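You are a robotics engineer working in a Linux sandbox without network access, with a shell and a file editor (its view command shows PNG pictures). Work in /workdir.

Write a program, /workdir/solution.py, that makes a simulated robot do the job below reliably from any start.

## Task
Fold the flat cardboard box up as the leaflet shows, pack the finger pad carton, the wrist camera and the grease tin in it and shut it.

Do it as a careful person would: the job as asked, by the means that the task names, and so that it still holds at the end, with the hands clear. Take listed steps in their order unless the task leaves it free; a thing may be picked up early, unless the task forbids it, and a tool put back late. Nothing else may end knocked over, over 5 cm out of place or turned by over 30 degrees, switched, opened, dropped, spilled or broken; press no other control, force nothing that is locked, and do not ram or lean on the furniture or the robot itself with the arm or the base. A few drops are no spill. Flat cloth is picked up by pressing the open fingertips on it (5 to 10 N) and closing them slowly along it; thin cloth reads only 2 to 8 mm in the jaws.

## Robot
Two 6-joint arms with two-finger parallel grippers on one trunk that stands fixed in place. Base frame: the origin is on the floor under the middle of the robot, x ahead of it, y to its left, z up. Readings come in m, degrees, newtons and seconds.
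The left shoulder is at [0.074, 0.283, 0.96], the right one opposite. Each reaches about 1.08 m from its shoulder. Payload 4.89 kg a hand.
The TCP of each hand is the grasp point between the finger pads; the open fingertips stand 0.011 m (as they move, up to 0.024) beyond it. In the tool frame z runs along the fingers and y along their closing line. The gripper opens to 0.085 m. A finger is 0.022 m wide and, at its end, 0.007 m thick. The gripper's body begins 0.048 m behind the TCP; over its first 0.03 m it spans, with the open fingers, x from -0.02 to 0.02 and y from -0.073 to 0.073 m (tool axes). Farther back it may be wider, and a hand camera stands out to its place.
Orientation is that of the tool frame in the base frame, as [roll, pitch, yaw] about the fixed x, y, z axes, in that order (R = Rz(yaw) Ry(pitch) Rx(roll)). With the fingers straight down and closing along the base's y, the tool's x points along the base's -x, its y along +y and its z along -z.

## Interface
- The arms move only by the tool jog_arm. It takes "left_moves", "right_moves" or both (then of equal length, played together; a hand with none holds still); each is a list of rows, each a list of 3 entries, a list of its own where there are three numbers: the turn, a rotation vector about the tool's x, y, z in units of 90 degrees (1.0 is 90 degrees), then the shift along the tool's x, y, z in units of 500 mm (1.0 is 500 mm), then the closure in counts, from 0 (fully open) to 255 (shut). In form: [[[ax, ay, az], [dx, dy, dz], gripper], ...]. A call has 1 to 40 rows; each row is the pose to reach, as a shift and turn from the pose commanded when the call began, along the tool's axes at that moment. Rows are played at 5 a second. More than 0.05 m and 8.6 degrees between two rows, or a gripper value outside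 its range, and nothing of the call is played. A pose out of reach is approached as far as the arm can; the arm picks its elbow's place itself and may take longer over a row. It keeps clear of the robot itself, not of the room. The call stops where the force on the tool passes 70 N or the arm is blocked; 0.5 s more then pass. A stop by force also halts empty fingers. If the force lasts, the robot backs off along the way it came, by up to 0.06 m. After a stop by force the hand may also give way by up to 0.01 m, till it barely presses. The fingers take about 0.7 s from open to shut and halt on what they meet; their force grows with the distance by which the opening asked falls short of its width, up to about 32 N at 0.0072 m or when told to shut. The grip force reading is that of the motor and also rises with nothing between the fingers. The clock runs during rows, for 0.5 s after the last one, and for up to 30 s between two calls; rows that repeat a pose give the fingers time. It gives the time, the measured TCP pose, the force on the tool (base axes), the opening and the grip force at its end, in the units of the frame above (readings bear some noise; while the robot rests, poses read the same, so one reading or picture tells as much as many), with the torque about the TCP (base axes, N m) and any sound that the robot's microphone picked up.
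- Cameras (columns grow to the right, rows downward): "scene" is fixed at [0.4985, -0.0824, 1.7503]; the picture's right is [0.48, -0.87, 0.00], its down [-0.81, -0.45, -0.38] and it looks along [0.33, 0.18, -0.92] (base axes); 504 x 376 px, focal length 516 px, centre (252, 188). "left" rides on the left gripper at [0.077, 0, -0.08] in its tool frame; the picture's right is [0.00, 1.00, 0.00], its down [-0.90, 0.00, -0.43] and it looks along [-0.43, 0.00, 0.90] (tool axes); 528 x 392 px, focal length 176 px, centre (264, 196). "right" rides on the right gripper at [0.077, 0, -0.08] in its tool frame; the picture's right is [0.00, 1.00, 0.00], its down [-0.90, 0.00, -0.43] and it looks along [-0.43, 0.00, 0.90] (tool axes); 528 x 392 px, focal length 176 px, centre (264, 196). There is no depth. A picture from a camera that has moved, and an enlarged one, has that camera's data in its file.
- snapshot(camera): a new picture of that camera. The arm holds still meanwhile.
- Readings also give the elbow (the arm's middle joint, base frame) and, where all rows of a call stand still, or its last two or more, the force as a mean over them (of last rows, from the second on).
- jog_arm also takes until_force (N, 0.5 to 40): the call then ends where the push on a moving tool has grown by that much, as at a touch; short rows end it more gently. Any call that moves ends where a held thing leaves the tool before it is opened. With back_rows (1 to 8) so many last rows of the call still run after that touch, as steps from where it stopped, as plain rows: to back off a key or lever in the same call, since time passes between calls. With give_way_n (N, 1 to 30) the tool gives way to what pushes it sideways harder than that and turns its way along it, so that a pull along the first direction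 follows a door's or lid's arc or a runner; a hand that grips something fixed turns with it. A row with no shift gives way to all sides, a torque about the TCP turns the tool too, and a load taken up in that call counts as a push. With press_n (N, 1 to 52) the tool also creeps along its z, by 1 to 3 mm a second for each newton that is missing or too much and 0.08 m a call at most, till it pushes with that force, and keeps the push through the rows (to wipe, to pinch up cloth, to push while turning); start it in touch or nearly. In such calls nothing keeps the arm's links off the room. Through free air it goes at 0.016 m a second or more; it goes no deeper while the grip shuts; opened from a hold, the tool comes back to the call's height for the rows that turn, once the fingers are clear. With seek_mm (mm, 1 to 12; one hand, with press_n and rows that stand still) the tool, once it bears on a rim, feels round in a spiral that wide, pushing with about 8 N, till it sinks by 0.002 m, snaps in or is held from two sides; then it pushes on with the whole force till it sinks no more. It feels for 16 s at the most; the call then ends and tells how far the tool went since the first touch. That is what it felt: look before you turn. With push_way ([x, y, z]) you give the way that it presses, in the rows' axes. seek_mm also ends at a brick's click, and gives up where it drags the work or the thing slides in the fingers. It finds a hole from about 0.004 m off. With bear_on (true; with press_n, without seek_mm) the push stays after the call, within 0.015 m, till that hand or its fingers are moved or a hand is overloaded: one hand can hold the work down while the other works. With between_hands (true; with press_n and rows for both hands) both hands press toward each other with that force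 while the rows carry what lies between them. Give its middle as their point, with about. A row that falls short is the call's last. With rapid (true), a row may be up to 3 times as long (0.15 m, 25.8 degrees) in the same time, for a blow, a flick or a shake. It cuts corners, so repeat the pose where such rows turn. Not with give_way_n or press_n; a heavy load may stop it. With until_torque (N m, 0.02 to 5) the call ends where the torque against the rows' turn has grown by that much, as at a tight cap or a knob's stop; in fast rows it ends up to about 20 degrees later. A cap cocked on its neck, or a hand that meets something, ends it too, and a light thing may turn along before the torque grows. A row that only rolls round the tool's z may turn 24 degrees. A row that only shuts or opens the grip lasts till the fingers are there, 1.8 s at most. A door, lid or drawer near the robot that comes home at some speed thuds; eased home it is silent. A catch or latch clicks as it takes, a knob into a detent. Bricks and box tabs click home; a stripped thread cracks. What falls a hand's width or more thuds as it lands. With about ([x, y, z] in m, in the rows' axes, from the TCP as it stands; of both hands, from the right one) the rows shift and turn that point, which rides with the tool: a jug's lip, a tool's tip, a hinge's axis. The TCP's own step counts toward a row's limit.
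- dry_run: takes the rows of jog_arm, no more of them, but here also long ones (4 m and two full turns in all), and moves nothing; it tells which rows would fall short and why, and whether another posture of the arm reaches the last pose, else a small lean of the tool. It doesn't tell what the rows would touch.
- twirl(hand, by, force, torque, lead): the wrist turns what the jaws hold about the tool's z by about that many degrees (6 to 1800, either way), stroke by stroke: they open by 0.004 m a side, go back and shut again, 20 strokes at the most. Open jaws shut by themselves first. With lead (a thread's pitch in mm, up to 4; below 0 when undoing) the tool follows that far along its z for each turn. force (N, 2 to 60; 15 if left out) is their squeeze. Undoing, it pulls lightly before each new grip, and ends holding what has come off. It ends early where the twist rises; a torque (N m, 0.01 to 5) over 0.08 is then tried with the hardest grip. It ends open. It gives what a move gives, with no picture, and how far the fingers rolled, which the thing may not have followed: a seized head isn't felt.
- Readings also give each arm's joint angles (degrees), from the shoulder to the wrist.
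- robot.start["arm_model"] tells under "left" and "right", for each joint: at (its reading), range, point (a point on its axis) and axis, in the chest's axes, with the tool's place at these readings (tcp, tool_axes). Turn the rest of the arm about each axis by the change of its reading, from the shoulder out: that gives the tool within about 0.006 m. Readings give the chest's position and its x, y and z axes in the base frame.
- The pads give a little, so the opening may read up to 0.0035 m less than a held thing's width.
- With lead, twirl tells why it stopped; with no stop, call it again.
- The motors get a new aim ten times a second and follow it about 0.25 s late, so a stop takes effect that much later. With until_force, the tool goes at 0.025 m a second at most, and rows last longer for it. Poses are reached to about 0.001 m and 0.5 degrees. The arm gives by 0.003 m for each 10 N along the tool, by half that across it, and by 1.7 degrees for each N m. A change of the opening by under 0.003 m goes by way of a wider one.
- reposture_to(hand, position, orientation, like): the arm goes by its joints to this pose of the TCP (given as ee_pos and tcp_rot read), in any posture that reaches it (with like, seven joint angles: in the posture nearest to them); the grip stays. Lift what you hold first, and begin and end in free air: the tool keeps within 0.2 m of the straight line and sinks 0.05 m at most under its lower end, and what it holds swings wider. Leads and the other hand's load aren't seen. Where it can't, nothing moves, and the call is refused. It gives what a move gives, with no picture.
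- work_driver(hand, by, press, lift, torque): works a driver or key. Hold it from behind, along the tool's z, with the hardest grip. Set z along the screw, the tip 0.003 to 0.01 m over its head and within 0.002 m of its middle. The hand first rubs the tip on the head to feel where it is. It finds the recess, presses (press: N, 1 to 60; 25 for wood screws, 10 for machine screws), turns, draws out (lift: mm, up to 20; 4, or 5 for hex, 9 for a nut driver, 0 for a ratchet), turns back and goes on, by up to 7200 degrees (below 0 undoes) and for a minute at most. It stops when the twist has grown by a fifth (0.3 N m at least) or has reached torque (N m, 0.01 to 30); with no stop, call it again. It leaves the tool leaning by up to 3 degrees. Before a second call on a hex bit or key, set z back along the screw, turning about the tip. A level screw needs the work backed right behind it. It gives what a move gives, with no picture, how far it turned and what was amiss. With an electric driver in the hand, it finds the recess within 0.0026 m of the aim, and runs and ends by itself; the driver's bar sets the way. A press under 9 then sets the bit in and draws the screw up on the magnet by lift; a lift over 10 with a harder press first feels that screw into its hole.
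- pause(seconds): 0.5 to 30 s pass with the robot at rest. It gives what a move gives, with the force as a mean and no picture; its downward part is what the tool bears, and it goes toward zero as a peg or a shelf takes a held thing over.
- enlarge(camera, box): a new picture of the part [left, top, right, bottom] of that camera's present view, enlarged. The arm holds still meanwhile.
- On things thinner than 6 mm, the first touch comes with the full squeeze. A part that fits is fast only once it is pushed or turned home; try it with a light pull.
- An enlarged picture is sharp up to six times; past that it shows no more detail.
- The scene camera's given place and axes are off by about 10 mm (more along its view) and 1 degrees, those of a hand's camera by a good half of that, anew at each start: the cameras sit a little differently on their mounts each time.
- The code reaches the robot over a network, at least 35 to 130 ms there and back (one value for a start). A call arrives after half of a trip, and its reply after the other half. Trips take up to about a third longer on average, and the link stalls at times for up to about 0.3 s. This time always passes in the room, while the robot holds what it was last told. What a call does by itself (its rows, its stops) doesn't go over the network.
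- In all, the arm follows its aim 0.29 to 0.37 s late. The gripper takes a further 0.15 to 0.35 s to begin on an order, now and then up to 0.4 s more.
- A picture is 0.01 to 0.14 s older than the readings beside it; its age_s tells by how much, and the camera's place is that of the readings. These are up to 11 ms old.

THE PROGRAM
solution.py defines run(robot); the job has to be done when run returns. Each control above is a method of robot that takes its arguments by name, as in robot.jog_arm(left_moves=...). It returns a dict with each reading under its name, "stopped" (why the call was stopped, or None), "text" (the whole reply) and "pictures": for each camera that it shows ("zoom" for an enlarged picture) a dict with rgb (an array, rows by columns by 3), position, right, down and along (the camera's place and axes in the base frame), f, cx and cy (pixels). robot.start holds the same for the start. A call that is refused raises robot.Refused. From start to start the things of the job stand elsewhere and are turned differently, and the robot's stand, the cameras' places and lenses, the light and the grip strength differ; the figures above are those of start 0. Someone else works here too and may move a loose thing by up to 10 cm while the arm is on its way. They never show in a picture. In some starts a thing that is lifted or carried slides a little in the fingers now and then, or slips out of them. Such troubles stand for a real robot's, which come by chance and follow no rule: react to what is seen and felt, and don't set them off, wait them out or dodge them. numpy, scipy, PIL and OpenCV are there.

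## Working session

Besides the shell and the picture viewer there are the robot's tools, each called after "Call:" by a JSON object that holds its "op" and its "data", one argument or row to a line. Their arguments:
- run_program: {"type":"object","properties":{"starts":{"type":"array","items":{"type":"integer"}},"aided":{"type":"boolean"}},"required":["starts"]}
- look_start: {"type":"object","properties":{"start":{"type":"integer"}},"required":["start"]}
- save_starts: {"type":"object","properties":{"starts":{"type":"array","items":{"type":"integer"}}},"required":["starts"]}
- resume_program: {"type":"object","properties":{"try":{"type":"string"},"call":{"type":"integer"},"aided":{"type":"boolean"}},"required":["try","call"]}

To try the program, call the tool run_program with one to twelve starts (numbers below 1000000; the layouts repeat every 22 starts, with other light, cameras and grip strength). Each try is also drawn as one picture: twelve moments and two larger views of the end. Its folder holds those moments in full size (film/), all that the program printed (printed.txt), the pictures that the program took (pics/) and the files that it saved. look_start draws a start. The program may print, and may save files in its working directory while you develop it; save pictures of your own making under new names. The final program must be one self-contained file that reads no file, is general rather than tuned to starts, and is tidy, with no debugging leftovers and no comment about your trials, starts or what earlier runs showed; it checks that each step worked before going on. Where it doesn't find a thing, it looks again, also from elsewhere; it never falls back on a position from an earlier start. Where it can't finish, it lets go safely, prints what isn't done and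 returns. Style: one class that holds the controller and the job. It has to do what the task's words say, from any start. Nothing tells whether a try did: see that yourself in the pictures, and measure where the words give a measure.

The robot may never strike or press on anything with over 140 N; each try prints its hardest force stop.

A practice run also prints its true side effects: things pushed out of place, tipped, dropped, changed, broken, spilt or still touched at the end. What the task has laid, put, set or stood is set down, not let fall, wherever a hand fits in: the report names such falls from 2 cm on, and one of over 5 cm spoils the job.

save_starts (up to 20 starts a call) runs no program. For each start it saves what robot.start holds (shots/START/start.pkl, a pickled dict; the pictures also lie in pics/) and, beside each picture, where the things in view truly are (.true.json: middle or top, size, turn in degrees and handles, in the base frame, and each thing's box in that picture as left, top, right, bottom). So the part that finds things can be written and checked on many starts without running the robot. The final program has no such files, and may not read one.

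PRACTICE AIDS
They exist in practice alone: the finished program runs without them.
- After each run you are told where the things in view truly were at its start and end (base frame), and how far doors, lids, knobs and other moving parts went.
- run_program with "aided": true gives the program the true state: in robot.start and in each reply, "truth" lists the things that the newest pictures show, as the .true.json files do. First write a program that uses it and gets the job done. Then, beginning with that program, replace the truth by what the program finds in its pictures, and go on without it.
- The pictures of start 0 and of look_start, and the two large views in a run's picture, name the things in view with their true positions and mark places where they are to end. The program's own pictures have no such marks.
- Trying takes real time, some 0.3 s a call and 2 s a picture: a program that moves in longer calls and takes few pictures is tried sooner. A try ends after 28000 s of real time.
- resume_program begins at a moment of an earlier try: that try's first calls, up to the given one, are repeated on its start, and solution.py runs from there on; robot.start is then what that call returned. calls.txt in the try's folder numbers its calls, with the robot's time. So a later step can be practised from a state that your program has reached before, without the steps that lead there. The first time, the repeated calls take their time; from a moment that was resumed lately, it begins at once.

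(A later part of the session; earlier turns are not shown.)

Call:
{"op": "run_program", "data": {
  "starts": [299,303,290,293,286,287,295,305,298,302],
  "aided": true
}}

```text
start 299: the program ran to its end; ended at 1268 s after 569 calls; force stops 0; side effects: none; picture: runs/045_start299/film.png
truly, at the start (base frame, m): flat cardboard box middle [0.503, -0.334, 0.741], turned 12.0 degrees; finger pad carton middle [0.575, -0.713, 0.75], turned -136.0 degrees; flat cardboard box inside top [0.502, -0.333, 0.743], turned 12.0 degrees; wrist camera middle [0.572, -0.586, 0.749], turned 101.0 degrees; grease tin middle [0.449, -0.6, 0.749], turned 10.0 degrees; flat cardboard box left front ear middle [0.412, -0.47, 0.741], turned to -0.0 degrees (shut 90.0, open 0.0); flat cardboard box inner wall middle [0.54, -0.503, 0.741], turned to -0.0 degrees (shut 90.0, open 0.0); flat cardboard box wall top middle [0.534, -0.474, 0.741], turned to -0.0 degrees (shut 90.0, open 0.0); tennis ball middle [0.459, -0.72, 0.777], turned -83.0 degrees; flat cardboard box front wall middle [0.527, -0.445, 0.741], turned to -0.0 degrees (shut 90.0, open 0.0); flat cardboard box left side middle [0.387, -0.36, 0.741], turned to 0.0 degrees (shut 90.0, open 0.0); odds dish middle [0.459, -0.72, 0.753], turned -83.0 degrees; flat cardboard box lid flap middle [0.433, -0.017, 0.741], turned to 0.0 degrees (shut 90.0, open 0.0); flat cardboard box left lid wing middle [0.349, -0.138, 0.741], turned to 0.0 degrees (shut 90.0, open 0.0); flat cardboard box lid middle [0.455, -0.118, 0.741], turned to 0.0 degrees (shut 90.0, open 0.0); flat cardboard box right lid wing middle [0.559, -0.092, 0.741], turned to 0.0 degrees (shut 90.0, open 0.0)
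truly, at the end (base frame, m): flat cardboard box wall top middle [0.481, -0.294, 0.795], turned to 85.0 degrees (shut 90.0, open 0.0); flat cardboard box front wall middle [0.481, -0.298, 0.768], turned to 89.5 degrees (shut 90.0, open 0.0); flat cardboard box lid flap middle [0.481, -0.286, 0.772], turned to 87.1 degrees (shut 90.0, open 0.0); flat cardboard box inner wall middle [0.481, -0.291, 0.769], turned to 94.2 degrees (shut 90.0, open 0.0); flat cardboard box lid middle [0.475, -0.204, 0.794], turned to 92.6 degrees (shut 90.0, open 0.0); flat cardboard box left lid wing middle [0.388, -0.213, 0.773], turned to 88.7 degrees (shut 90.0, open 0.0); flat cardboard box back wall middle [0.47, -0.124, 0.768], turned to 87.6 degrees (shut 90.0, open 0.0); flat cardboard box left side middle [0.384, -0.217, 0.768], turned to 89.3 degrees (shut 90.0, open 0.0); flat cardboard box right side middle [0.567, -0.205, 0.768], turned to 89.3 degrees (shut 90.0, open 0.0); tennis ball middle [0.459, -0.72, 0.777], turned -83.0 degrees
truly, parts that move: flat cardboard box left front ear turns from 90 (shut) to 0 (open) degrees: -0 at the start, -44 to 133.8 on the way, 89.6 at the end; flat cardboard box inner wall turns from 90 (shut) to 0 (open) degrees: -0 at the start, -0 to 122.1 on the way, 94.2 at the end; flat cardboard box wall top turns from 90 (shut) to 0 (open) degrees: -0 at the start, -0 to 91.7 on the way, 85 at the end; flat cardboard box front wall turns from 90 (shut) to 0 (open) degrees: -0 at the start, -0.1 to 90.6 on the way, 89.5 at the end; flat cardboard box left side turns from 90 (shut) to 0 (open) degrees: 0 at the start, 0 to 152.1 on the way, 89.3 at the end; flat cardboard box lid flap turns from 90 (shut) to 0 (open) degrees: 0 at the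 start, 0 to 111.7 on the way, 87.1 at the end; flat cardboard box left lid wing turns from 90 (shut) to 0 (open) degrees: 0 at the start, 0 to 168 on the way, 88.7 at the end; flat cardboard box lid turns from 90 (shut) to 0 (open) degrees: 0 at the start, -0.3 to 92.6 on the way, 92.6 at the end
rolling the front wall: SABOTAGE
The box is folded, packed and shut.

start 303: the program ran to its end; ended at 1300 s after 585 calls; force stops 0; side effects: none; picture: runs/045_start303/film.png
truly, at the start (base frame, m): flat cardboard box middle [0.655, 0.044, 0.741], turned 50.0 degrees; finger pad carton middle [0.868, -0.116, 0.75], turned -63.0 degrees; flat cardboard box inside top [0.654, 0.045, 0.743], turned 50.0 degrees; wrist camera middle [0.845, -0.232, 0.749], turned -42.0 degrees; grease tin middle [0.924, 0.017, 0.749], turned 163.0 degrees; flat cardboard box right back ear middle [0.645, 0.207, 0.741], turned to 0.0 degrees (shut 90.0, open 0.0); flat cardboard box right lid wing middle [0.552, 0.271, 0.741], turned to 0.0 degrees (shut 90.0, open 0.0); flat cardboard box right side middle [0.731, 0.135, 0.741], turned to 0.0 degrees (shut 90.0, open 0.0); flat cardboard box back wall middle [0.568, 0.117, 0.741], turned to -0.0 degrees (shut 90.0, open 0.0); flat cardboard box lid middle [0.485, 0.187, 0.741], turned to 0.0 degrees (shut 90.0, open 0.0); flat cardboard box lid flap middle [0.406, 0.253, 0.741], turned to 0.0 degrees (shut 90.0, open 0.0); flat cardboard box left front ear middle [0.665, -0.118, 0.741], turned to -0.0 degrees (shut 90.0, open 0.0); box leaflet middle [0.965, 0.3, 0.873], turned -55.0 degrees; flat cardboard box right front ear middle [0.817, 0.062, 0.741], turned to -0.0 degrees (shut 90.0, open 0.0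); flat cardboard box left lid wing middle [0.414, 0.106, 0.741], turned to 0.0 degrees (shut 90.0, open 0.0); flat cardboard box left back ear middle [0.493, 0.026, 0.741], turned to 0.0 degrees (shut 90.0, open 0.0)
truly, at the end (base frame, m): flat cardboard box left lid wing middle [0.574, -0.017, 0.773], turned to 88.7 degrees (shut 90.0, open 0.0); flat cardboard box left side middle [0.574, -0.023, 0.768], turned to 89.3 degrees (shut 90.0, open 0.0); flat cardboard box back wall middle [0.582, 0.104, 0.768], turned to 87.6 degrees (shut 90.0, open 0.0); flat cardboard box lid middle [0.636, 0.044, 0.794], turned to 92.7 degrees (shut 90.0, open 0.0); flat cardboard box wall top middle [0.698, -0.022, 0.795], turned to 86.4 degrees (shut 90.0, open 0.0); flat cardboard box lid flap middle [0.692, -0.016, 0.772], turned to 87.0 degrees (shut 90.0, open 0.0); flat cardboard box inner wall middle [0.695, -0.019, 0.769], turned to 92.8 degrees (shut 90.0, open 0.0); flat cardboard box front wall middle [0.7, -0.025, 0.768], turned to 89.5 degrees (shut 90.0, open 0.0); flat cardboard box right side middle [0.709, 0.102, 0.768], turned to 89.3 degrees (shut 90.0, open 0.0)
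truly, parts that move: flat cardboard box right back ear turns from 90 (shut) to 0 (open) degrees: 0 at the start, -42.3 to 130.2 on the way, 89.6 at the end; flat cardboard box right lid wing turns from 90 (shut) to 0 (open) degrees: 0 at the start, 0 to 168.8 on the way, 88.8 at the end; flat cardboard box right side turns from 90 (shut) to 0 (open) degrees: 0 at the start, 0 to 151.6 on the way, 89.3 at the end; flat cardboard box back wall turns from 90 (shut) to 0 (open) degrees: -0 at the start, -1.8 to 90.5 on the way, 87.6 at the end; flat cardboard box lid turns from 90 (shut) to 0 (open) degrees: 0 at the start, -0.7 to 92.7 on the way, 92.7 at the end; flat cardboard box lid flap turns from 90 (shut) to 0 (open) degrees: 0 at the start, 0 to 113.5 on the way, 87 at the end; flat cardboard box left front ear turns from 90 (shut) to 0 (open) degrees: -0 at the start, -54.6 to 134.5 on the way, 89.6 at the end; flat cardboard box right front ear turns from 90 (shut) to 0 (open) degrees: -0 at the start, -42.4 to 133 on the way, 89.6 at the end
rolling the front wall: SABOTAGE
folding the flap: the edge slipped off the finger
The box is folded, packed and shut.

start 290: the program ran to its end; ended at 1218 s after 544 calls; force stops 0; side effects: none; picture: runs/045_start290/film.png
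truly, at the start (base frame, m): flat cardboard box middle [0.686, 0.061, 0.741], turned 59.0 degrees; finger pad carton middle [1.03, -0.056, 0.75], turned 124.0 degrees; flat cardboard box inside top [0.685, 0.062, 0.743], turned 59.0 degrees; wrist camera middle [0.802, -0.185, 0.749], turned 112.0 degrees; grease tin middle [0.891, -0.098, 0.749], turned -49.0 degrees; flat cardboard box right back ear middle [0.651, 0.22, 0.741], turned to 0.0 degrees (shut 90.0, open 0.0); flat cardboard box right lid wing middle [0.55, 0.27, 0.741], turned to 0.0 degrees (shut 90.0, open 0.0); box leaflet middle [0.938, 0.322, 0.873], turned -28.0 degrees; flat cardboard box right side middle [0.748, 0.162, 0.741], turned to 0.0 degrees (shut 90.0, open 0.0); flat cardboard box back wall middle [0.589, 0.12, 0.741], turned to -0.0 degrees (shut 90.0, open 0.0); flat cardboard box lid middle [0.497, 0.176, 0.741], turned to 0.0 degrees (shut 90.0, open 0.0); flat cardboard box left front ear middle [0.721, -0.098, 0.741], turned to -0.0 degrees (shut 90.0, open 0.0); flat cardboard box right front ear middle [0.844, 0.104, 0.741], turned to -0.0 degrees (shut 90.0, open 0.0); flat cardboard box left side middle [0.625, -0.04, 0.741], turned to 0.0 degrees (shut 90.0, open 0.0); flat cardboard box lid flap middle [0.409, 0.229, 0.741], turned to 0.0 degrees (shut 90.0, open 0.0); flat cardboard box left back ear middle [0.529, 0.019, 0.741], turned to 0.0 degrees (shut 90.0, open 0.0)
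truly, at the end (base frame, m): flat cardboard box middle [0.63, 0.058, 0.741], turned 44.0 degrees; flat cardboard box left lid wing middle [0.564, 0.0, 0.773], turned to 88.5 degrees (shut 90.0, open 0.0); flat cardboard box left side middle [0.564, -0.005, 0.768], turned to 89.4 degrees (shut 90.0, open 0.0); flat cardboard box back wall middle [0.569, 0.121, 0.768], turned to 87.6 degrees (shut 90.0, open 0.0); flat cardboard box lid middle [0.625, 0.063, 0.794], turned to 92.9 degrees (shut 90.0, open 0.0); flat cardboard box wall top middle [0.688, -0.002, 0.795], turned to 85.1 degrees (shut 90.0, open 0.0); flat cardboard box lid flap middle [0.682, 0.004, 0.771], turned to 86.9 degrees (shut 90.0, open 0.0); flat cardboard box inner wall middle [0.685, 0.001, 0.769], turned to 94.1 degrees (shut 90.0, open 0.0); flat cardboard box front wall middle [0.69, -0.004, 0.768], turned to 89.5 degrees (shut 90.0, open 0.0); flat cardboard box right side middle [0.696, 0.122, 0.768], turned to 89.4 degrees (shut 90.0, open 0.0)
truly, parts that move: flat cardboard box right back ear turns from 90 (shut) to 0 (open) degrees: 0 at the start, -36.8 to 131.1 on the way, 89.6 at the end; flat cardboard box right lid wing turns from 90 (shut) to 0 (open) degrees: 0 at the start, 0 to 172 on the way, 89.1 at the end; flat cardboard box right side turns from 90 (shut) to 0 (open) degrees: 0 at the start, 0 to 150.1 on the way, 89.4 at the end; flat cardboard box back wall turns from 90 (shut) to 0 (open) degrees: -0 at the start, -1.8 to 90.5 on the way, 87.6 at the end; flat cardboard box lid turns from 90 (shut) to 0 (open) degrees: 0 at the start, -0.7 to 92.9 on the way, 92.9 at the end; flat cardboard box left front ear turns from 90 (shut) to 0 (open) degrees: -0 at the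 start, -51.4 to 132.5 on the way, 89.6 at the end; flat cardboard box right front ear turns from 90 (shut) to 0 (open) degrees: -0 at the start, -36.9 to 133.8 on the way, 89.6 at the end; flat cardboard box left side turns from 90 (shut) to 0 (open) degrees: 0 at the start, 0 to 154 on the way, 89.4 at the end
The box is folded, packed and shut.

start 293: the program ran to its end; ended at 1198 s after 523 calls; force stops 0; side effects: none; picture: runs/045_start293/film.png
truly, at the start (base frame, m): flat cardboard box middle [0.655, 0.153, 0.741], turned 78.0 degrees; finger pad carton middle [0.821, -0.099, 0.75], turned 156.0 degrees; flat cardboard box inside top [0.654, 0.153, 0.743], turned 78.0 degrees; wrist camera middle [0.73, -0.073, 0.749], turned -110.0 degrees; grease tin middle [0.928, 0.052, 0.749], turned 151.0 degrees; flat cardboard box right back ear middle [0.571, 0.292, 0.741], turned to 0.0 degrees (shut 90.0, open 0.0); flat cardboard box right side middle [0.681, 0.268, 0.741], turned to -0.0 degrees (shut 90.0, open 0.0); flat cardboard box back wall middle [0.545, 0.177, 0.741], turned to -0.0 degrees (shut 90.0, open 0.0); flat cardboard box right lid wing middle [0.459, 0.306, 0.741], turned to 0.0 degrees (shut 90.0, open 0.0); flat cardboard box lid middle [0.439, 0.2, 0.741], turned to -0.0 degrees (shut 90.0, open 0.0); flat cardboard box right front ear middle [0.791, 0.244, 0.741], turned to -0.0 degrees (shut 90.0, open 0.0); flat cardboard box left front ear middle [0.74, 0.013, 0.741], turned to -0.0 degrees (shut 90.0, open 0.0); flat cardboard box left side middle [0.63, 0.037, 0.741], turned to 0.0 degrees (shut 90.0, open 0.0); tennis ball middle [0.957, -0.135, 0.777], turned -42.0 degrees; box leaflet middle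 [0.898, 0.381, 0.873], turned -44.0 degrees; flat cardboard box front wall middle [0.766, 0.128, 0.741], turned to -0.0 degrees (shut 90.0, open 0.0)
truly, at the end (base frame, m): flat cardboard box wall top middle [0.621, 0.081, 0.795], turned to 83.2 degrees (shut 90.0, open 0.0); flat cardboard box front wall middle [0.623, 0.078, 0.768], turned to 89.5 degrees (shut 90.0, open 0.0); flat cardboard box lid flap middle [0.617, 0.088, 0.771], turned to 86.8 degrees (shut 90.0, open 0.0); flat cardboard box inner wall middle [0.619, 0.084, 0.769], turned to 96.0 degrees (shut 90.0, open 0.0); flat cardboard box left lid wing middle [0.501, 0.113, 0.773], turned to 88.1 degrees (shut 90.0, open 0.0); flat cardboard box left side middle [0.5, 0.108, 0.768], turned to 89.4 degrees (shut 90.0, open 0.0); flat cardboard box lid middle [0.576, 0.159, 0.794], turned to 93.0 degrees (shut 90.0, open 0.0); flat cardboard box back wall middle [0.536, 0.229, 0.768], turned to 87.7 degrees (shut 90.0, open 0.0); flat cardboard box right side middle [0.659, 0.199, 0.768], turned to 89.4 degrees (shut 90.0, open 0.0)
truly, parts that move: flat cardboard box right back ear turns from 90 (shut) to 0 (open) degrees: 0 at the start, -43 to 131.5 on the way, 89.7 at the end; flat cardboard box right side turns from 90 (shut) to 0 (open) degrees: -0 at the start, -0 to 151.8 on the way, 89.4 at the end; flat cardboard box back wall turns from 90 (shut) to 0 (open) degrees: -0 at the start, -1.9 to 90.5 on the way, 87.7 at the end; flat cardboard box right lid wing turns from 90 (shut) to 0 (open) degrees: 0 at the start, 0 to 171.4 on the way, 89 at the end; flat cardboard box lid turns from 90 (shut) to 0 (open) degrees: -0 at the start, -0.7 to 93 on the way, 93 at the end; flat cardboard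 box right front ear turns from 90 (shut) to 0 (open) degrees: -0 at the start, -43 to 134.2 on the way, 89.7 at the end; flat cardboard box left front ear turns from 90 (shut) to 0 (open) degrees: -0 at the start, -48.2 to 133.5 on the way, 89.6 at the end; flat cardboard box left side turns from 90 (shut) to 0 (open) degrees: 0 at the start, 0 to 153.2 on the way, 89.4 at the end
The box is folded, packed and shut.

start 286: the program ran to its end; ended at 1251 s after 558 calls; force stops 0; side effects: none; picture: runs/045_start286/film.png
truly, at the start (base frame, m): flat cardboard box middle [0.761, 0.127, 0.741], turned 29.0 degrees; finger pad carton middle [1.01, 0.1, 0.75], turned 165.0 degrees; flat cardboard box inside top [0.761, 0.128, 0.743], turned 29.0 degrees; wrist camera middle [1.053, -0.234, 0.749], turned -40.0 degrees; grease tin middle [0.874, -0.104, 0.749], turned -3.0 degrees; flat cardboard box lid middle [0.653, 0.32, 0.741], turned to 0.0 degrees (shut 90.0, open 0.0); flat cardboard box back wall middle [0.706, 0.226, 0.741], turned to -0.0 degrees (shut 90.0, open 0.0); flat cardboard box left lid wing middle [0.557, 0.27, 0.741], turned to 0.0 degrees (shut 90.0, open 0.0); flat cardboard box left front ear middle [0.714, -0.029, 0.741], turned to -0.0 degrees (shut 90.0, open 0.0); flat cardboard box left back ear middle [0.603, 0.167, 0.741], turned to 0.0 degrees (shut 90.0, open 0.0); flat cardboard box right lid wing middle [0.745, 0.376, 0.741], turned to 0.0 degrees (shut 90.0, open 0.0); flat cardboard box lid flap middle [0.602, 0.41, 0.741], turned to 0.0 degrees (shut 90.0, open 0.0); flat cardboard box right back ear middle [0.809, 0.283, 0.741], turned to 0.0 degrees (shut 90.0, open 0.0); flat cardboard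 box inner wall middle [0.846, -0.023, 0.741], turned to -0.0 degrees (shut 90.0, open 0.0); flat cardboard box wall top middle [0.832, 0.002, 0.741], turned to -0.0 degrees (shut 90.0, open 0.0); flat cardboard box left side middle [0.659, 0.069, 0.741], turned to 0.0 degrees (shut 90.0, open 0.0)
truly, at the end (base frame, m): flat cardboard box left lid wing middle [0.607, 0.089, 0.774], turned to 88.9 degrees (shut 90.0, open 0.0); flat cardboard box left side middle [0.605, 0.083, 0.768], turned to 89.3 degrees (shut 90.0, open 0.0); flat cardboard box wall top middle [0.726, 0.052, 0.795], turned to 87.8 degrees (shut 90.0, open 0.0); flat cardboard box lid middle [0.683, 0.132, 0.794], turned to 92.6 degrees (shut 90.0, open 0.0); flat cardboard box back wall middle [0.645, 0.204, 0.768], turned to 87.6 degrees (shut 90.0, open 0.0); flat cardboard box lid flap middle [0.722, 0.06, 0.772], turned to 87.2 degrees (shut 90.0, open 0.0); flat cardboard box inner wall middle [0.724, 0.056, 0.769], turned to 91.5 degrees (shut 90.0, open 0.0); flat cardboard box front wall middle [0.727, 0.049, 0.768], turned to 89.5 degrees (shut 90.0, open 0.0); flat cardboard box right side middle [0.768, 0.169, 0.768], turned to 89.3 degrees (shut 90.0, open 0.0)
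truly, parts that move: flat cardboard box lid turns from 90 (shut) to 0 (open) degrees: 0 at the start, -0.6 to 92.6 on the way, 92.6 at the end; flat cardboard box back wall turns from 90 (shut) to 0 (open) degrees: -0 at the start, -1.7 to 90.5 on the way, 87.6 at the end; flat cardboard box left lid wing turns from 90 (shut) to 0 (open) degrees: 0 at the start, 0 to 172 on the way, 88.9 at the end; flat cardboard box left front ear turns from 90 (shut) to 0 (open) degrees: -0 at the start, -44.2 to 131.4 on the way, 89.6 at the end; flat cardboard box left back ear turns from 90 (shut) to 0 (open) degrees: 0 at the start, -44.2 to 135.1 on the way, 89.5 at the end; flat cardboard box right lid wing turns from 90 (shut) to 0 (open) degrees: 0 at the start, 0 to 169.7 on the way, 89 at the end; flat cardboard box lid flap turns from 90 (shut) to 0 (open) degrees: 0 at the start, 0 to 111.3 on the way, 87.2 at the end; flat cardboard box right back ear turns from 90 (shut) to 0 (open) degrees: 0 at the start, -41.3 to 133.2 on the way, 89.5 at the end
packing the wrist camera: the wrist camera is not between the fingers
The box is folded, packed and shut.

start 287: the program ran to its end; ended at 1162 s after 523 calls; force stops 0; side effects: none; picture: runs/045_start287/film.png
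truly, at the start (base frame, m): flat cardboard box middle [0.792, 0.026, 0.741], turned 24.0 degrees; finger pad carton middle [0.979, -0.113, 0.75], turned 90.0 degrees; flat cardboard box inside top [0.791, 0.028, 0.743], turned 24.0 degrees; wrist camera middle [0.965, -0.254, 0.749], turned -67.0 degrees; grease tin middle [0.89, -0.212, 0.749], turned -41.0 degrees; flat cardboard box lid middle [0.702, 0.229, 0.741], turned to 0.0 degrees (shut 90.0, open 0.0); flat cardboard box left lid wing middle [0.603, 0.188, 0.741], turned to 0.0 degrees (shut 90.0, open 0.0); flat cardboard box back wall middle [0.746, 0.13, 0.741], turned to -0.0 degrees (shut 90.0, open 0.0); flat cardboard box lid flap middle [0.661, 0.323, 0.741], turned to 0.0 degrees (shut 90.0, open 0.0); flat cardboard box right lid wing middle [0.8, 0.275, 0.741], turned to 0.0 degrees (shut 90.0, open 0.0); flat cardboard box left back ear middle [0.638, 0.082, 0.741], turned to 0.0 degrees (shut 90.0, open 0.0); flat cardboard box right back ear middle [0.854, 0.177, 0.741], turned to 0.0 degrees (shut 90.0, open 0.0); flat cardboard box left side middle [0.684, -0.021, 0.741], turned to 0.0 degrees (shut 90.0, open 0.0); flat cardboard box right side middle [0.9, 0.074, 0.741], turned to 0.0 degrees (shut 90.0, open 0.0); flat cardboard box left front ear middle [0.729, -0.124, 0.741], turned to -0.0 degrees (shut 90.0, open 0.0); box leaflet middle [1.031, 0.284, 0.873], turned -61.0 degrees
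truly, at the end (base frame, m): flat cardboard box wall top middle [0.706, -0.034, 0.795], turned to 87.8 degrees (shut 90.0, open 0.0); flat cardboard box left lid wing middle [0.591, 0.014, 0.773], turned to 88.6 degrees (shut 90.0, open 0.0); flat cardboard box left side middle [0.589, 0.008, 0.768], turned to 89.3 degrees (shut 90.0, open 0.0); flat cardboard box lid middle [0.671, 0.05, 0.794], turned to 92.7 degrees (shut 90.0, open 0.0); flat cardboard box lid flap middle [0.703, -0.026, 0.771], turned to 87.0 degrees (shut 90.0, open 0.0); flat cardboard box back wall middle [0.64, 0.125, 0.768], turned to 87.6 degrees (shut 90.0, open 0.0); flat cardboard box front wall middle [0.707, -0.037, 0.768], turned to 89.5 degrees (shut 90.0, open 0.0); flat cardboard box inner wall middle [0.704, -0.03, 0.769], turned to 91.4 degrees (shut 90.0, open 0.0); flat cardboard box right side middle [0.759, 0.078, 0.768], turned to 89.3 degrees (shut 90.0, open 0.0)
truly, parts that move: flat cardboard box lid turns from 90 (shut) to 0 (open) degrees: 0 at the start, -1 to 92.7 on the way, 92.7 at the end; flat cardboard box left lid wing turns from 90 (shut) to 0 (open) degrees: 0 at the start, 0 to 170.6 on the way, 88.6 at the end; flat cardboard box back wall turns from 90 (shut) to 0 (open) degrees: -0 at the start, -2.2 to 90.5 on the way, 87.6 at the end; flat cardboard box lid flap turns from 90 (shut) to 0 (open) degrees: 0 at the start, 0 to 114.5 on the way, 87 at the end; flat cardboard box right lid wing turns from 90 (shut) to 0 (open) degrees: 0 at the start, 0 to 171.7 on the way, 88.7 at the end; flat cardboard box left back ear turns from 90 (shut) to 0 (open) degrees: 0 at the start, -47.7 to 132.5 on the way, 89.5 at the end; flat cardboard box right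 back ear turns from 90 (shut) to 0 (open) degrees: 0 at the start, -36 to 132.8 on the way, 89.5 at the end; flat cardboard box left side turns from 90 (shut) to 0 (open) degrees: 0 at the start, 0 to 153.1 on the way, 89.3 at the end
The box is folded, packed and shut.

start 295: the program ran to its end; ended at 1195 s after 546 calls; force stops 1, the hardest at 70 N; side effects: none; picture: runs/045_start295/film.png
truly, at the start (base frame, m): flat cardboard box middle [0.7, 0.063, 0.741], turned 39.0 degrees; finger pad carton middle [0.887, -0.147, 0.75], turned 82.0 degrees; flat cardboard box inside top [0.699, 0.064, 0.743], turned 39.0 degrees; wrist camera middle [0.827, -0.286, 0.749], turned -62.0 degrees; grease tin middle [0.739, -0.181, 0.749], turned -148.0 degrees; flat cardboard box right back ear middle [0.72, 0.225, 0.741], turned to 0.0 degrees (shut 90.0, open 0.0); flat cardboard box back wall middle [0.629, 0.151, 0.741], turned to -0.0 degrees (shut 90.0, open 0.0); flat cardboard box right lid wing middle [0.641, 0.305, 0.741], turned to 0.0 degrees (shut 90.0, open 0.0); flat cardboard box right side middle [0.792, 0.138, 0.741], turned to 0.0 degrees (shut 90.0, open 0.0); flat cardboard box lid middle [0.56, 0.234, 0.741], turned to 0.0 degrees (shut 90.0, open 0.0); box leaflet middle [0.954, 0.23, 0.873], turned -47.0 degrees; flat cardboard box left back ear middle [0.538, 0.075, 0.741], turned to 0.0 degrees (shut 90.0, open 0.0); flat cardboard box left lid wing middle [0.475, 0.169, 0.741], turned to 0.0 degrees (shut 90.0, open 0.0); flat cardboard box right front ear middle [0.863, 0.051, 0.741], turned to -0.0 degrees (shut 90.0, open 0.0); flat cardboard box lid flap middle [0.495, 0.314, 0.741], turned to 0.0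 degrees (shut 90.0, open 0.0); flat cardboard box left side middle [0.609, -0.012, 0.741], turned to 0.0 degrees (shut 90.0, open 0.0)
truly, at the end (base frame, m): flat cardboard box left lid wing middle [0.586, -0.053, 0.774], turned to 88.5 degrees (shut 90.0, open 0.0); flat cardboard box left side middle [0.587, -0.058, 0.768], turned to 89.3 degrees (shut 90.0, open 0.0); flat cardboard box back wall middle [0.548, 0.063, 0.768], turned to 87.6 degrees (shut 90.0, open 0.0); flat cardboard box lid middle [0.621, 0.028, 0.794], turned to 92.4 degrees (shut 90.0, open 0.0); flat cardboard box right lid wing middle [0.662, 0.105, 0.774], turned to 88.5 degrees (shut 90.0, open 0.0); flat cardboard box right side middle [0.668, 0.107, 0.768], turned to 89.3 degrees (shut 90.0, open 0.0); flat cardboard box wall top middle [0.702, -0.012, 0.795], turned to 87.9 degrees (shut 90.0, open 0.0); flat cardboard box inner wall middle [0.699, -0.01, 0.769], turned to 91.3 degrees (shut 90.0, open 0.0); flat cardboard box front wall middle [0.705, -0.014, 0.768], turned to 89.5 degrees (shut 90.0, open 0.0)
truly, parts that move: flat cardboard box right back ear turns from 90 (shut) to 0 (open) degrees: 0 at the start, -40.6 to 133.3 on the way, 89.5 at the end; flat cardboard box back wall turns from 90 (shut) to 0 (open) degrees: -0 at the start, -1.9 to 90.5 on the way, 87.6 at the end; flat cardboard box right lid wing turns from 90 (shut) to 0 (open) degrees: 0 at the start, 0 to 168.5 on the way, 88.5 at the end; flat cardboard box right side turns from 90 (shut) to 0 (open) degrees: 0 at the start, 0 to 151.2 on the way, 89.3 at the end; flat cardboard box lid turns from 90 (shut) to 0 (open) degrees: 0 at the start, -0.7 to 92.4 on the way, 92.4 at the end; flat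 cardboard box left back ear turns from 90 (shut) to 0 (open) degrees: 0 at the start, -50.4 to 133.6 on the way, 89.5 at the end; flat cardboard box left lid wing turns from 90 (shut) to 0 (open) degrees: 0 at the start, -0.3 to 168.3 on the way, 88.5 at the end; flat cardboard box right front ear turns from 90 (shut) to 0 (open) degrees: -0 at the start, -40.6 to 133.7 on the way, 89.6 at the end
folding the flap: stopped in row 4 (left hand): the force on the tool passed its limit at 70 N (the readings are from after the stop); the commanded pose is now the measured one
The box is folded, packed and shut.

start 305: the program ran to its end; ended at 1185 s after 524 calls; force stops 0; side effects: none; picture: runs/045_start305/film.png
truly, at the start (base frame, m): flat cardboard box middle [0.507, -0.264, 0.741], turned -2.0 degrees; finger pad carton middle [0.612, -0.714, 0.75], turned 163.0 degrees; flat cardboard box inside top [0.507, -0.262, 0.743], turned -2.0 degrees; wrist camera middle [0.463, -0.594, 0.749], turned 63.0 degrees; grease tin middle [0.616, -0.606, 0.749], turned -38.0 degrees; tennis ball middle [0.503, -0.717, 0.777], turned -95.0 degrees; odds dish middle [0.503, -0.717, 0.753], turned -95.0 degrees; flat cardboard box lid middle [0.513, -0.043, 0.741], turned to 0.0 degrees (shut 90.0, open 0.0); flat cardboard box right lid wing middle [0.621, -0.043, 0.741], turned to 0.0 degrees (shut 90.0, open 0.0); flat cardboard box inner wall middle [0.503, -0.437, 0.741], turned to -0.0 degrees (shut 90.0, open 0.0); flat cardboard box back wall middle [0.51, -0.151, 0.741], turned to -0.0 degrees (shut 90.0, open 0.0); flat cardboard box right back ear middle [0.628, -0.155, 0.741], turned to 0.0 degrees (shut 90.0, open 0.0);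 flat cardboard box lid flap middle [0.516, 0.06, 0.741], turned to 0.0 degrees (shut 90.0, open 0.0); flat cardboard box wall top middle [0.503, -0.407, 0.741], turned to -0.0 degrees (shut 90.0, open 0.0); housing ring middle [0.42, -0.875, 0.755], turned -90.0 degrees; flat cardboard box left lid wing middle [0.406, -0.037, 0.741], turned to 0.0 degrees (shut 90.0, open 0.0)
truly, at the end (base frame, m): flat cardboard box wall top middle [0.507, -0.272, 0.795], turned to 84.0 degrees (shut 90.0, open 0.0); flat cardboard box front wall middle [0.506, -0.275, 0.768], turned to 89.5 degrees (shut 90.0, open 0.0); flat cardboard box lid flap middle [0.507, -0.263, 0.771], turned to 87.0 degrees (shut 90.0, open 0.0); flat cardboard box inner wall middle [0.507, -0.268, 0.769], turned to 95.2 degrees (shut 90.0, open 0.0); flat cardboard box lid middle [0.511, -0.181, 0.794], turned to 92.8 degrees (shut 90.0, open 0.0); flat cardboard box back wall middle [0.516, -0.101, 0.768], turned to 87.6 degrees (shut 90.0, open 0.0); flat cardboard box left lid wing middle [0.424, -0.18, 0.773], turned to 88.8 degrees (shut 90.0, open 0.0); flat cardboard box left side middle [0.419, -0.183, 0.768], turned to 89.4 degrees (shut 90.0, open 0.0); flat cardboard box right side middle [0.603, -0.193, 0.768], turned to 89.4 degrees (shut 90.0, open 0.0)
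truly, parts that move: flat cardboard box lid turns from 90 (shut) to 0 (open) degrees: 0 at the start, -1 to 92.8 on the way, 92.8 at the end; flat cardboard box right lid wing turns from 90 (shut) to 0 (open) degrees: 0 at the start, 0 to 171.6 on the way, 89 at the end; flat cardboard box inner wall turns from 90 (shut) to 0 (open) degrees: -0 at the start, -0 to 123 on the way, 95.2 at the end; flat cardboard box back wall turns from 90 (shut) to 0 (open) degrees: -0 at the start, -2.2 to 90.5 on the way, 87.6 at the end; flat cardboard box right back ear turns from 90 (shut) to 0 (open) degrees: 0 at the start, -36.5 to 131.7 on the way, 89.6 at the end; flat cardboard box lid flap turns from 90 (shut) to 0 (open) degrees: 0 at the start, -0.1 to 109.5 on the way, 87 at the end; flat cardboard box wall top turns from 90 (shut) to 0 (open) degrees: -0 at the start, -0 to 92.7 on the way, 84 at the end; flat cardboard box left lid wing turns from 90 (shut) to 0 (open) degrees: 0 at the start, 0 to 171 on the way, 88.8 at the end
The box is folded, packed and shut.

start 298: the program ran to its end; ended at 1164 s after 523 calls; force stops 0; side effects: none; picture: runs/045_start298/film.png
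truly, at the start (base frame, m): flat cardboard box middle [0.708, 0.013, 0.741], turned 31.0 degrees; finger pad carton middle [0.978, -0.146, 0.75], turned -141.0 degrees; flat cardboard box inside top [0.707, 0.015, 0.743], turned 31.0 degrees; wrist camera middle [0.772, -0.251, 0.749], turned 152.0 degrees; grease tin middle [0.941, -0.071, 0.749], turned 166.0 degrees; flat cardboard box lid middle [0.593, 0.203, 0.741], turned to 0.0 degrees (shut 90.0, open 0.0); flat cardboard box lid flap middle [0.539, 0.291, 0.741], turned to 0.0 degrees (shut 90.0, open 0.0); flat cardboard box right lid wing middle [0.683, 0.261, 0.741], turned to 0.0 degrees (shut 90.0, open 0.0); flat cardboard box left lid wing middle [0.499, 0.15, 0.741], turned to 0.0 degrees (shut 90.0, open 0.0); flat cardboard box back wall middle [0.649, 0.11, 0.741], turned to -0.0 degrees (shut 90.0, open 0.0); flat cardboard box right back ear middle [0.75, 0.171, 0.741], turned to 0.0 degrees (shut 90.0, open 0.0); flat cardboard box left front ear middle [0.665, -0.144, 0.741], turned to -0.0 degrees (shut 90.0, open 0.0); flat cardboard box left back ear middle [0.548, 0.049, 0.741], turned to 0.0 degrees (shut 90.0, open 0.0); tennis ball middle [0.842, -0.193, 0.777], turned -32.0 degrees; odds dish middle [0.842, -0.193, 0.753], turned -32.0 degrees; flat cardboard box right side middle [0.809, 0.075, 0.741], turned to 0.0 degrees (shut 90.0, open 0.0)
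truly, at the end (base frame, m): flat cardboard box wall top middle [0.622, -0.067, 0.795], turned to 85.6 degrees (shut 90.0, open 0.0); flat cardboard box left lid wing middle [0.508, -0.021, 0.774], turned to 88.7 degrees (shut 90.0, open 0.0); flat cardboard box left side middle [0.505, -0.026, 0.768], turned to 89.3 degrees (shut 90.0, open 0.0); flat cardboard box lid middle [0.587, 0.016, 0.794], turned to 92.4 degrees (shut 90.0, open 0.0); flat cardboard box back wall middle [0.555, 0.091, 0.768], turned to 87.6 degrees (shut 90.0, open 0.0); flat cardboard box lid flap middle [0.619, -0.059, 0.772], turned to 87.3 degrees (shut 90.0, open 0.0); flat cardboard box inner wall middle [0.621, -0.064, 0.769], turned to 93.6 degrees (shut 90.0, open 0.0); flat cardboard box front wall middle [0.624, -0.07, 0.768], turned to 89.5 degrees (shut 90.0, open 0.0); flat cardboard box right side middle [0.674, 0.046, 0.768], turned to 89.3 degrees (shut 90.0, open 0.0)
truly, parts that move: flat cardboard box lid turns from 90 (shut) to 0 (open) degrees: 0 at the start, -0.7 to 92.4 on the way, 92.4 at the end; flat cardboard box lid flap turns from 90 (shut) to 0 (open) degrees: 0 at the start, 0 to 111.2 on the way, 87.3 at the end; flat cardboard box right lid wing turns from 90 (shut) to 0 (open) degrees: 0 at the start, 0 to 169.5 on the way, 88.8 at the end; flat cardboard box left lid wing turns from 90 (shut) to 0 (open) degrees: 0 at the start, 0 to 171.4 on the way, 88.7 at the end; flat cardboard box back wall turns from 90 (shut) to 0 (open) degrees: -0 at the start, -2 to 90.5 on the way, 87.6 at the end; flat cardboard box right back ear turns from 90 (shut) to 0 (open) degrees: 0 at the start, -38.1 to 131.8 on the way, 89.6 at the end; flat cardboard box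 left front ear turns from 90 (shut) to 0 (open) degrees: -0 at the start, -42.9 to 133 on the way, 89.6 at the end; flat cardboard box left back ear turns from 90 (shut) to 0 (open) degrees: 0 at the start, -42.8 to 132.6 on the way, 89.6 at the end
The box is folded, packed and shut.

start 302: the program ran to its end; ended at 1194 s after 523 calls; force stops 0; side effects: none; picture: runs/045_start302/film.png
truly, at the start (base frame, m): flat cardboard box middle [0.697, 0.033, 0.741], turned 58.0 degrees; finger pad carton middle [0.902, -0.166, 0.75], turned -19.0 degrees; flat cardboard box inside top [0.695, 0.034, 0.743], turned 58.0 degrees; wrist camera middle [0.821, -0.265, 0.749], turned -61.0 degrees; grease tin middle [0.695, -0.214, 0.749], turned -88.0 degrees; flat cardboard box right back ear middle [0.664, 0.193, 0.741], turned to 0.0 degrees (shut 90.0, open 0.0); flat cardboard box right lid wing middle [0.563, 0.244, 0.741], turned to 0.0 degrees (shut 90.0, open 0.0); flat cardboard box back wall middle [0.601, 0.093, 0.741], turned to -0.0 degrees (shut 90.0, open 0.0); flat cardboard box lid middle [0.509, 0.15, 0.741], turned to 0.0 degrees (shut 90.0, open 0.0); flat cardboard box right side middle [0.759, 0.134, 0.741], turned to 0.0 degrees (shut 90.0, open 0.0); flat cardboard box lid flap middle [0.421, 0.205, 0.741], turned to 0.0 degrees (shut 90.0, open 0.0); flat cardboard box left lid wing middle [0.449, 0.061, 0.741], turned to 0.0 degrees (shut 90.0, open 0.0); flat cardboard box left back ear middle [0.539, -0.007, 0.741], turned to 0.0 degrees (shut 90.0, open 0.0); flat cardboard box left front ear middle [0.73, -0.126, 0.741], turned to -0.0 degrees (shut 90.0, open 0.0); flat cardboard box right front ear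 middle [0.855, 0.074, 0.741], turned to -0.0 degrees (shut 90.0, open 0.0); flat cardboard box left side middle [0.634, -0.067, 0.741], turned to 0.0 degrees (shut 90.0, open 0.0)
truly, at the end (base frame, m): flat cardboard box left lid wing middle [0.59, -0.065, 0.773], turned to 88.2 degrees (shut 90.0, open 0.0); flat cardboard box left side middle [0.591, -0.071, 0.768], turned to 89.4 degrees (shut 90.0, open 0.0); flat cardboard box back wall middle [0.572, 0.055, 0.768], turned to 87.7 degrees (shut 90.0, open 0.0); flat cardboard box lid middle [0.638, 0.008, 0.793], turned to 93.2 degrees (shut 90.0, open 0.0); flat cardboard box wall top middle [0.712, -0.044, 0.795], turned to 83.5 degrees (shut 90.0, open 0.0); flat cardboard box right lid wing middle [0.69, 0.078, 0.773], turned to 89.1 degrees (shut 90.0, open 0.0); flat cardboard box right side middle [0.696, 0.079, 0.768], turned to 89.4 degrees (shut 90.0, open 0.0); flat cardboard box inner wall middle [0.709, -0.042, 0.769], turned to 95.6 degrees (shut 90.0, open 0.0); flat cardboard box front wall middle [0.714, -0.046, 0.768], turned to 89.5 degrees (shut 90.0, open 0.0)
truly, parts that move: flat cardboard box right back ear turns from 90 (shut) to 0 (open) degrees: 0 at the start, -41.2 to 133.7 on the way, 89.7 at the end; flat cardboard box right lid wing turns from 90 (shut) to 0 (open) degrees: 0 at the start, 0 to 172 on the way, 89.1 at the end; flat cardboard box back wall turns from 90 (shut) to 0 (open) degrees: -0 at the start, -2.5 to 90.5 on the way, 87.7 at the end; flat cardboard box lid turns from 90 (shut) to 0 (open) degrees: 0 at the start, -0.7 to 93.2 on the way, 93.2 at the end; flat cardboard box right side turns from 90 (shut) to 0 (open) degrees: 0 at the start, 0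 to 151.3 on the way, 89.4 at the end; flat cardboard box lid flap turns from 90 (shut) to 0 (open) degrees: 0 at the start, 0 to 111.6 on the way, 86.6 at the end; flat cardboard box left lid wing turns from 90 (shut) to 0 (open) degrees: 0 at the start, 0 to 167.2 on the way, 88.2 at the end; flat cardboard box left back ear turns from 90 (shut) to 0 (open) degrees: 0 at the start, -43 to 131.7 on the way, 89.7 at the end
The box is folded, packed and shut.
```

```bash
cd /workdir && for d in runs/045_*; do echo == $d; grep -E "pressed|!!|wt=|pressing" $d/log.txt | cut -c1-170; done
```

```text
== runs/045_start286
  pressed 20 z 58.6 [-4.8  4.  19.3]
  pressed 32 z 56.0 [-4.   6.3 30.6]
  look #288 0.97  [-1.2 -0.1 -0.1] nfe=90(90) ns=89(90) wt=80(90) iw=99(90) fw=90(90) 
pressing the front wall home #288 t=665
  pressed 50 z 54.7 [-3.8  2.  48.1]
  look #303 0.98  [-1.1 -0.3 -0.1] wt=92(90) iw=87(90) 
  look #415 0.97  [-1.2 -0.2 -0.1] flap=48(48) lid=10(9) wt=88(90) bw=24(24) iw=91(90) 
!! packing the wrist camera: the wrist camera is not between the fingers
!! The box is folded, packed and shut.
== runs/045_start287
  pressed 20 z 60.8 [-6.3  2.9 20.1]
  pressed 32 z 57.7 [-5.7  4.6 30.9]
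  look #287 0.97  [-1.4 -0.8 -0.3] nfe=90(90) wt=80(90) ns=89(90) iw=99(90) fw=90(90) 
pressing the front wall home #287 t=656
  pressed 50 z 55.0 [-4.4  1.7 50.4]
  look #302 0.97  [-1.  -0.7 -0.3] wt=92(90) iw=88(90) 
  look #412 0.97  [-1.1 -0.7 -0.2] flap=48(49) lid=10(10) wt=88(90) bw=24(23) iw=91(90) 
!! The box is folded, packed and shut.
== runs/045_start290
  pressed 20 z 59.9 [-3.5  2.8 19.8]
  pressed 32 z 57.8 [-5.4  5.6 31.2]
  look #290 0.97  [-0.2 -0.7 -0. ] ns=89(90) nfe=90(90) wt=79(90) iw=100(90) fw=90(90) 
pressing the front wall home #290 t=665
  pressed 50 z 54.9 [-4.1  3.4 49.1]
  look #305 0.97  [-0.2 -0.8 -0. ] wt=92(90) iw=87(90) 
  look #416 0.95  [ 0.  -0.7  0.1] flap=46(47) lid=14(15) wt=88(90) bw=22(21) iw=91(90) 
  look #544 0.98  [ 0.3 -0.6 -0.2] fbe=90(81) bw=88(87) lid=93(91) wt=85(90) nbe=90(80) flap=87(88) iw=94(90) 
!! The box is folded, packed and shut.
== runs/045_start293
  pressed 20 z 59.7 [-5.6  2.7 19.7]
  pressed 32 z 58.0 [ 0.1  1.7 10. ]
  look #288 0.97  [ 0.   1.1 -0.2] wt=81(90) nfe=90(90) fw=90(90) iw=98(90) ns=89(90) 
pressing the front wall home #288 t=677
  pressed 50 z 54.8 [-5.   2.3 49. ]
  look #303 0.98  [-0.2  1.  -0.3] wt=92(90) iw=87(90) 
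  look #413 0.97  [-0.2  0.7 -0.3] flap=47(49) lid=12(13) wt=85(90) bw=23(22) iw=94(90) 
  look #523 0.98  [ 0.   1.2 -0.3] wt=83(90) flap=87(72) iw=96(90) lid=93(95) bw=88(89) fbe=90(81) nbe=90(75) 
!! The box is folded, packed and shut.
== runs/045_start295
  pressed 20 z 59.8 [-3.4  2.7 20.1]
  pressed 32 z 57.7 [-2.7  5.8 30.5]
  look #287 0.98  [0.4 0.9 0.1] ns=89(90) nfe=90(90) wt=80(90) fs=89(90) iw=99(90) 
pressing the front wall home #287 t=654
  pressed 50 z 54.9 [-0.   3.4 49.6]
  look #302 0.99  [0.4 0.7 0. ] wt=92(90) iw=87(90) 
!! folding the flap: stopped in row 4 (left hand): the force on the tool passed its limit at 70 N (the readings are from after the stop); the commanded pose is now the me
  look #436 0.97  [0.5 0.6 0. ] flap=47(49) lid=10(10) bw=23(23) wt=90(90) iw=89(90) 
  look #546 0.98  [ 0.8  0.2 -0. ] fbe=90(82) nbe=90(83) bw=88(87) lid=92(90) wt=88(90) flap=87(73) iw=91(90) fw=90(90) 
!! The box is folded, packed and shut.
== runs/045_start298
  pressed 20 z 58.7 [-4.4  4.8 18.8]
  pressed 32 z 56.1 [-3.9  7.1 31.7]
  look #288 0.98  [ 0.5 -0.   0.1] nfe=90(90) wt=80(90) ns=89(90) iw=99(90) fw=90(90) 
pressing the front wall home #288 t=657
  pressed 50 z 54.8 [-5.7  1.9 49.9]
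  look #303 0.99  [ 0.1  0.4 -0. ] wt=92(90) iw=87(90) 
  look #412 0.98  [0.5 0.1 0.2] flap=46(47) lid=12(14) wt=89(90) bw=22(21) iw=90(90) 
  look #523 0.98  [0.3 0.2 0.1] wt=86(90) lid=92(89) bw=88(88) flap=87(84) nbe=90(79) iw=94(90) fbe=90(82) 
!! The box is folded, packed and shut.
== runs/045_start299
!! rolling the front wall: SABOTAGE
  look #280 0.98 MOVED [ 0.2 -5.5  0.8] [-0.4 -0.1 -0.1] iw=71(82) wt=28(20) fw=52(51) ffe=84(88) 
  pressed 20 z 59.6 [-1.9  2.5 19.6]
  pressed 32 z 57.8 [-4.   4.3 31.4]
  look #319 0.98  [-0.3  0.   0.2] wt=80(90) nfe=90(90) fw=90(90) iw=99(90) ns=89(90) 
pressing the front wall home #319 t=719
  pressed 50 z 54.9 [-9.1  2.1 52.5]
  look #334 0.98  [-0.4  0.3  0.1] wt=91(90) iw=89(90) 
  look #459 0.94  [-0.4  0.2  0. ] flap=46(45) lid=13(15) wt=87(90) bw=22(21) fs=89(90) iw=92(90) 
  look #569 0.99  [-0.1  0.5  0.1] wt=85(90) flap=87(74) iw=94(90) lid=93(93) bw=88(90) nbe=90(76) fbe=90(82) 
!! The box is folded, packed and shut.
== runs/045_start302
  pressed 20 z 57.5 [-1.4  2.7 17.1]
  pressed 32 z 49.4 [-1.4  8.2 30.8]
  look #288 0.99 MOVED [ 5.7  1.9 -2.2] [ 0.4 -0.6  0. ] ns=89(90) nfe=90(90) wt=81(90) fs=89(90) iw=98(90) 
pressing the front wall home #288 t=675
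  pressed 50 z 55.1 [-1.3  2.3 49.8]
  look #303 0.99  [-0.1 -0.6  0. ] wt=93(90) iw=87(90) 
  look #413 0.98  [ 0.1 -0.7 -0.2] flap=45(46) lid=13(13) bw=22(22) wt=86(90) iw=93(90) 
  look #523 0.96 MOVED [ 4.3 -4.1 -0.1] [ 0.  -1.6  0. ] fbe=90(81) bw=88(87) nbe=90(77) lid=93(90) wt=84(90) flap=87(72) iw=96(90) fw=90(90) 
!! The box is folded, packed and shut.
== runs/045_start303
!! rolling the front wall: SABOTAGE
  look #280 0.97 MOVED [ 3.5 -5.1  0.4] [-0.6 -1.3  0. ] iw=72(56) wt=28(37) fw=52(52) 
  pressed 20 z 59.5 [-1.2  1.4 19. ]
  pressed 32 z 57.8 [-5.3  4.8 33.9]
  look #320 0.98  [-0.3 -1.1  0.1] ns=89(90) nfe=90(90) wt=79(90) iw=100(90) fw=90(90) 
pressing the front wall home #320 t=729
  pressed 50 z 54.7 [-2.   2.1 50. ]
  look #335 0.98  [ 0.1 -1.1  0.1] wt=92(90) iw=87(90) 
!! folding the flap: the edge slipped off the finger
  look #474 0.97  [-0.1 -0.9  0. ] flap=47(48) lid=11(11) wt=88(90) bw=23(22) iw=91(90) 
  look #585 0.97  [ 0.3 -1.3 -0.1] fbe=90(82) bw=88(87) lid=93(90) wt=86(90) nbe=90(76) flap=87(82) iw=93(90) 
!! The box is folded, packed and shut.
== runs/045_start305
  pressed 20 z 59.9 [-5.7  4.  20.7]
  pressed 32 z 55.8 [-6.1  8.2 32.2]
  look #287 0.97  [-0.7  0.8 -0.2] wt=82(90) nfe=90(90) fw=90(90) iw=97(90) ffe=90(90) ns=89(90) 
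pressing the front wall home #287 t=672
  pressed 50 z 54.8 [-5.7  1.7 49.5]
  look #302 0.98  [-0.6  0.8 -0. ] wt=92(90) iw=88(90) fs=90(90) 
  look #413 0.94  [-0.9  0.7  0.1] flap=47(48) lid=10(9) wt=86(90) iw=94(90) bw=23(24) 
  look #524 0.93  [-0.3  0.8 -0.1] wt=84(90) flap=87(103) iw=95(90) lid=93(88) bw=88(87) nbe=90(82) fbe=90(81) 
!! The box is folded, packed and shut.
```

```bash
cd /workdir && grep -n -A14 "^folding the flap" runs/045_start295/log.txt | cut -c1-200 | head -60; grep -n -A14 "^folding the flap" runs/040_start118/log.txt | cut -c1-200 | head -40;  grep -n -A12 "^folding the flap" runs/045_start303/log.txt | cut -c1-200 | head -40
```

```text
69:folding the flap #359 t=800
70-  way left 18
71-  close 0.97 [0.7 2.5 0. ] moved [-1.3  1.  -0. ]
72-  close 0.68 [0.7 2.  0.1] moved [ 0.4 -0.2  0.1]
73-   #376 ['row 4 (left hand): the force on the tool passed its limit a']
74-!! folding the flap: stopped in row 4 (left hand): the force on the tool passed its limit at 70 N (the readings are from after the stop); the commanded pose is now the measured one
75-  look #383 0.98  [0.7 0.5 0.1]  
76:folding the flap #383 t=840
77-  way left 18
78-  close 0.95 [ 0.5  0.9 -0. ] moved [-0.4  0.1 -0.1]
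79-  close 0.72 [-0.7  0.4 -0.2] moved [ 0.3 -1.  -0.2]
80-  look #411 0.98  [0.7 0.8 0.1] flap=56(57) 
81-raising the lid #411 t=904
82-  way left 18
83-  close 0.88 [1.4 1.  0.2] moved [ 0.1  0.8 -0. ]
84-  close 0.81 [2.3 1.  0.3] moved [1.  1.  0.4]
85-  look #436 0.97  [0.5 0.6 0. ] flap=47(49) lid=10(10) bw=23(23) wt=90(90) iw=89(90) 
86-packing the finger pad carton #436 t=954
87-  way finger pad carton 18
88-  carry right lean 0 span 70 [-48.  20.] None
89-  see f 0.76 [ 2.2 -0.8] [-0.9  2.3]
90-  close 0.96 [ 0.8  1.3 -0. ] moved [-0.5  0.6 -0.1]
92:folding the flap #346 t=764
93-  way left 18
94-  close 0.98 [ 0.7  0.8 -0.1] moved [-0.7  1.5 -0.1]
95-  hold right [-6.3  3.9 40. ]
96-  close 0.81 [2.1 0.5 0.3] moved [1.1 0.8 0.4]
97-   #362 ['row 4 (left hand): the force on the tool passed its limit a']
98-!! folding the flap: stopped in row 4 (left hand): the force on the tool passed its limit at 70 N (the readings are from after the stop); the commanded pose is now the measured one
99-  look #369 0.98  [-0.1 -0.6 -0.1]  
100:folding the flap #369 t=801
101-  way left 18
102-  close 0.90 [ 0.2  0.  -0.2] moved [-0.3  0.5 -0.1]
103-  hold right [-6.3  1.3 38.3]
104-  close 0.66 [-0.3 -0.3 -0. ] moved [ 0.6 -0.2 -0. ]
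105-   f#386 l [  0.4 358.9  -0.2] [ 3.  15.4  7. ] 
106-   f#387 l [  0.1 340.5  35.8] [-0.5 17.9 17.6] 
107-  look #397 0.98  [ 0.1 -0.8  0.1] flap=57(58) 
108-raising the lid #397 t=862
109-  way left 18
110-  close 0.94 [ 1.6 -0.8  0.1] moved [ 1.   1.2 -0. ]
111-  hold right [-1.9  0.7 28.5]
112-  close 0.66 [ 2.1 -0.1  0.7] moved [0.1 0.8 0.4]
113-   f#411 l [  0.2 302.3  21.9] [-0.1  6.2  6.9] 
114-   f#413 l [  2.  202.7 192.8] [4.9 1.5 2.9] 
76:folding the flap #393 t=883
77-  way left 18
78-  close 0.96 [0.3 0.5 0.2] moved [-0.8  1.5  0.1]
79-  close 0.68 [-0.2  0.3  0.2] moved [-0.2 -0.5 -0.2]
80-!! folding the flap: the edge slipped off the finger
81-  look #420 0.98  [ 0.1 -1.2  0.1] fs=89(90) 
82:folding the flap #420 t=936
83-  way left 18
84-  close 0.95 [-0.2 -0.1  0.1] moved [-1.   0.6  0. ]
85-  close 0.57 [-0.1 -0.5  0.1] moved [ 0.4 -0.3 -0. ]
86-  look #449 0.97  [ 0.  -0.9  0.1] flap=57(56) 
87-raising the lid #449 t=1002
88-  way left 18
89-  close 0.90 [-0.5  0.3 -0.3] moved [-1.2  0.5 -0.2]
90-  close 0.78 [-0.1 -0.2 -0.1] moved [0.8 0.1 0.1]
91-  look #474 0.97  [-0.1 -0.9  0. ] flap=47(48) lid=11(11) wt=88(90) bw=23(22) iw=91(90) 
92-packing the finger pad carton #474 t=1057
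93-  way finger pad carton 18
94-  carry right lean 0 span 70 [-48.  28.] None
```

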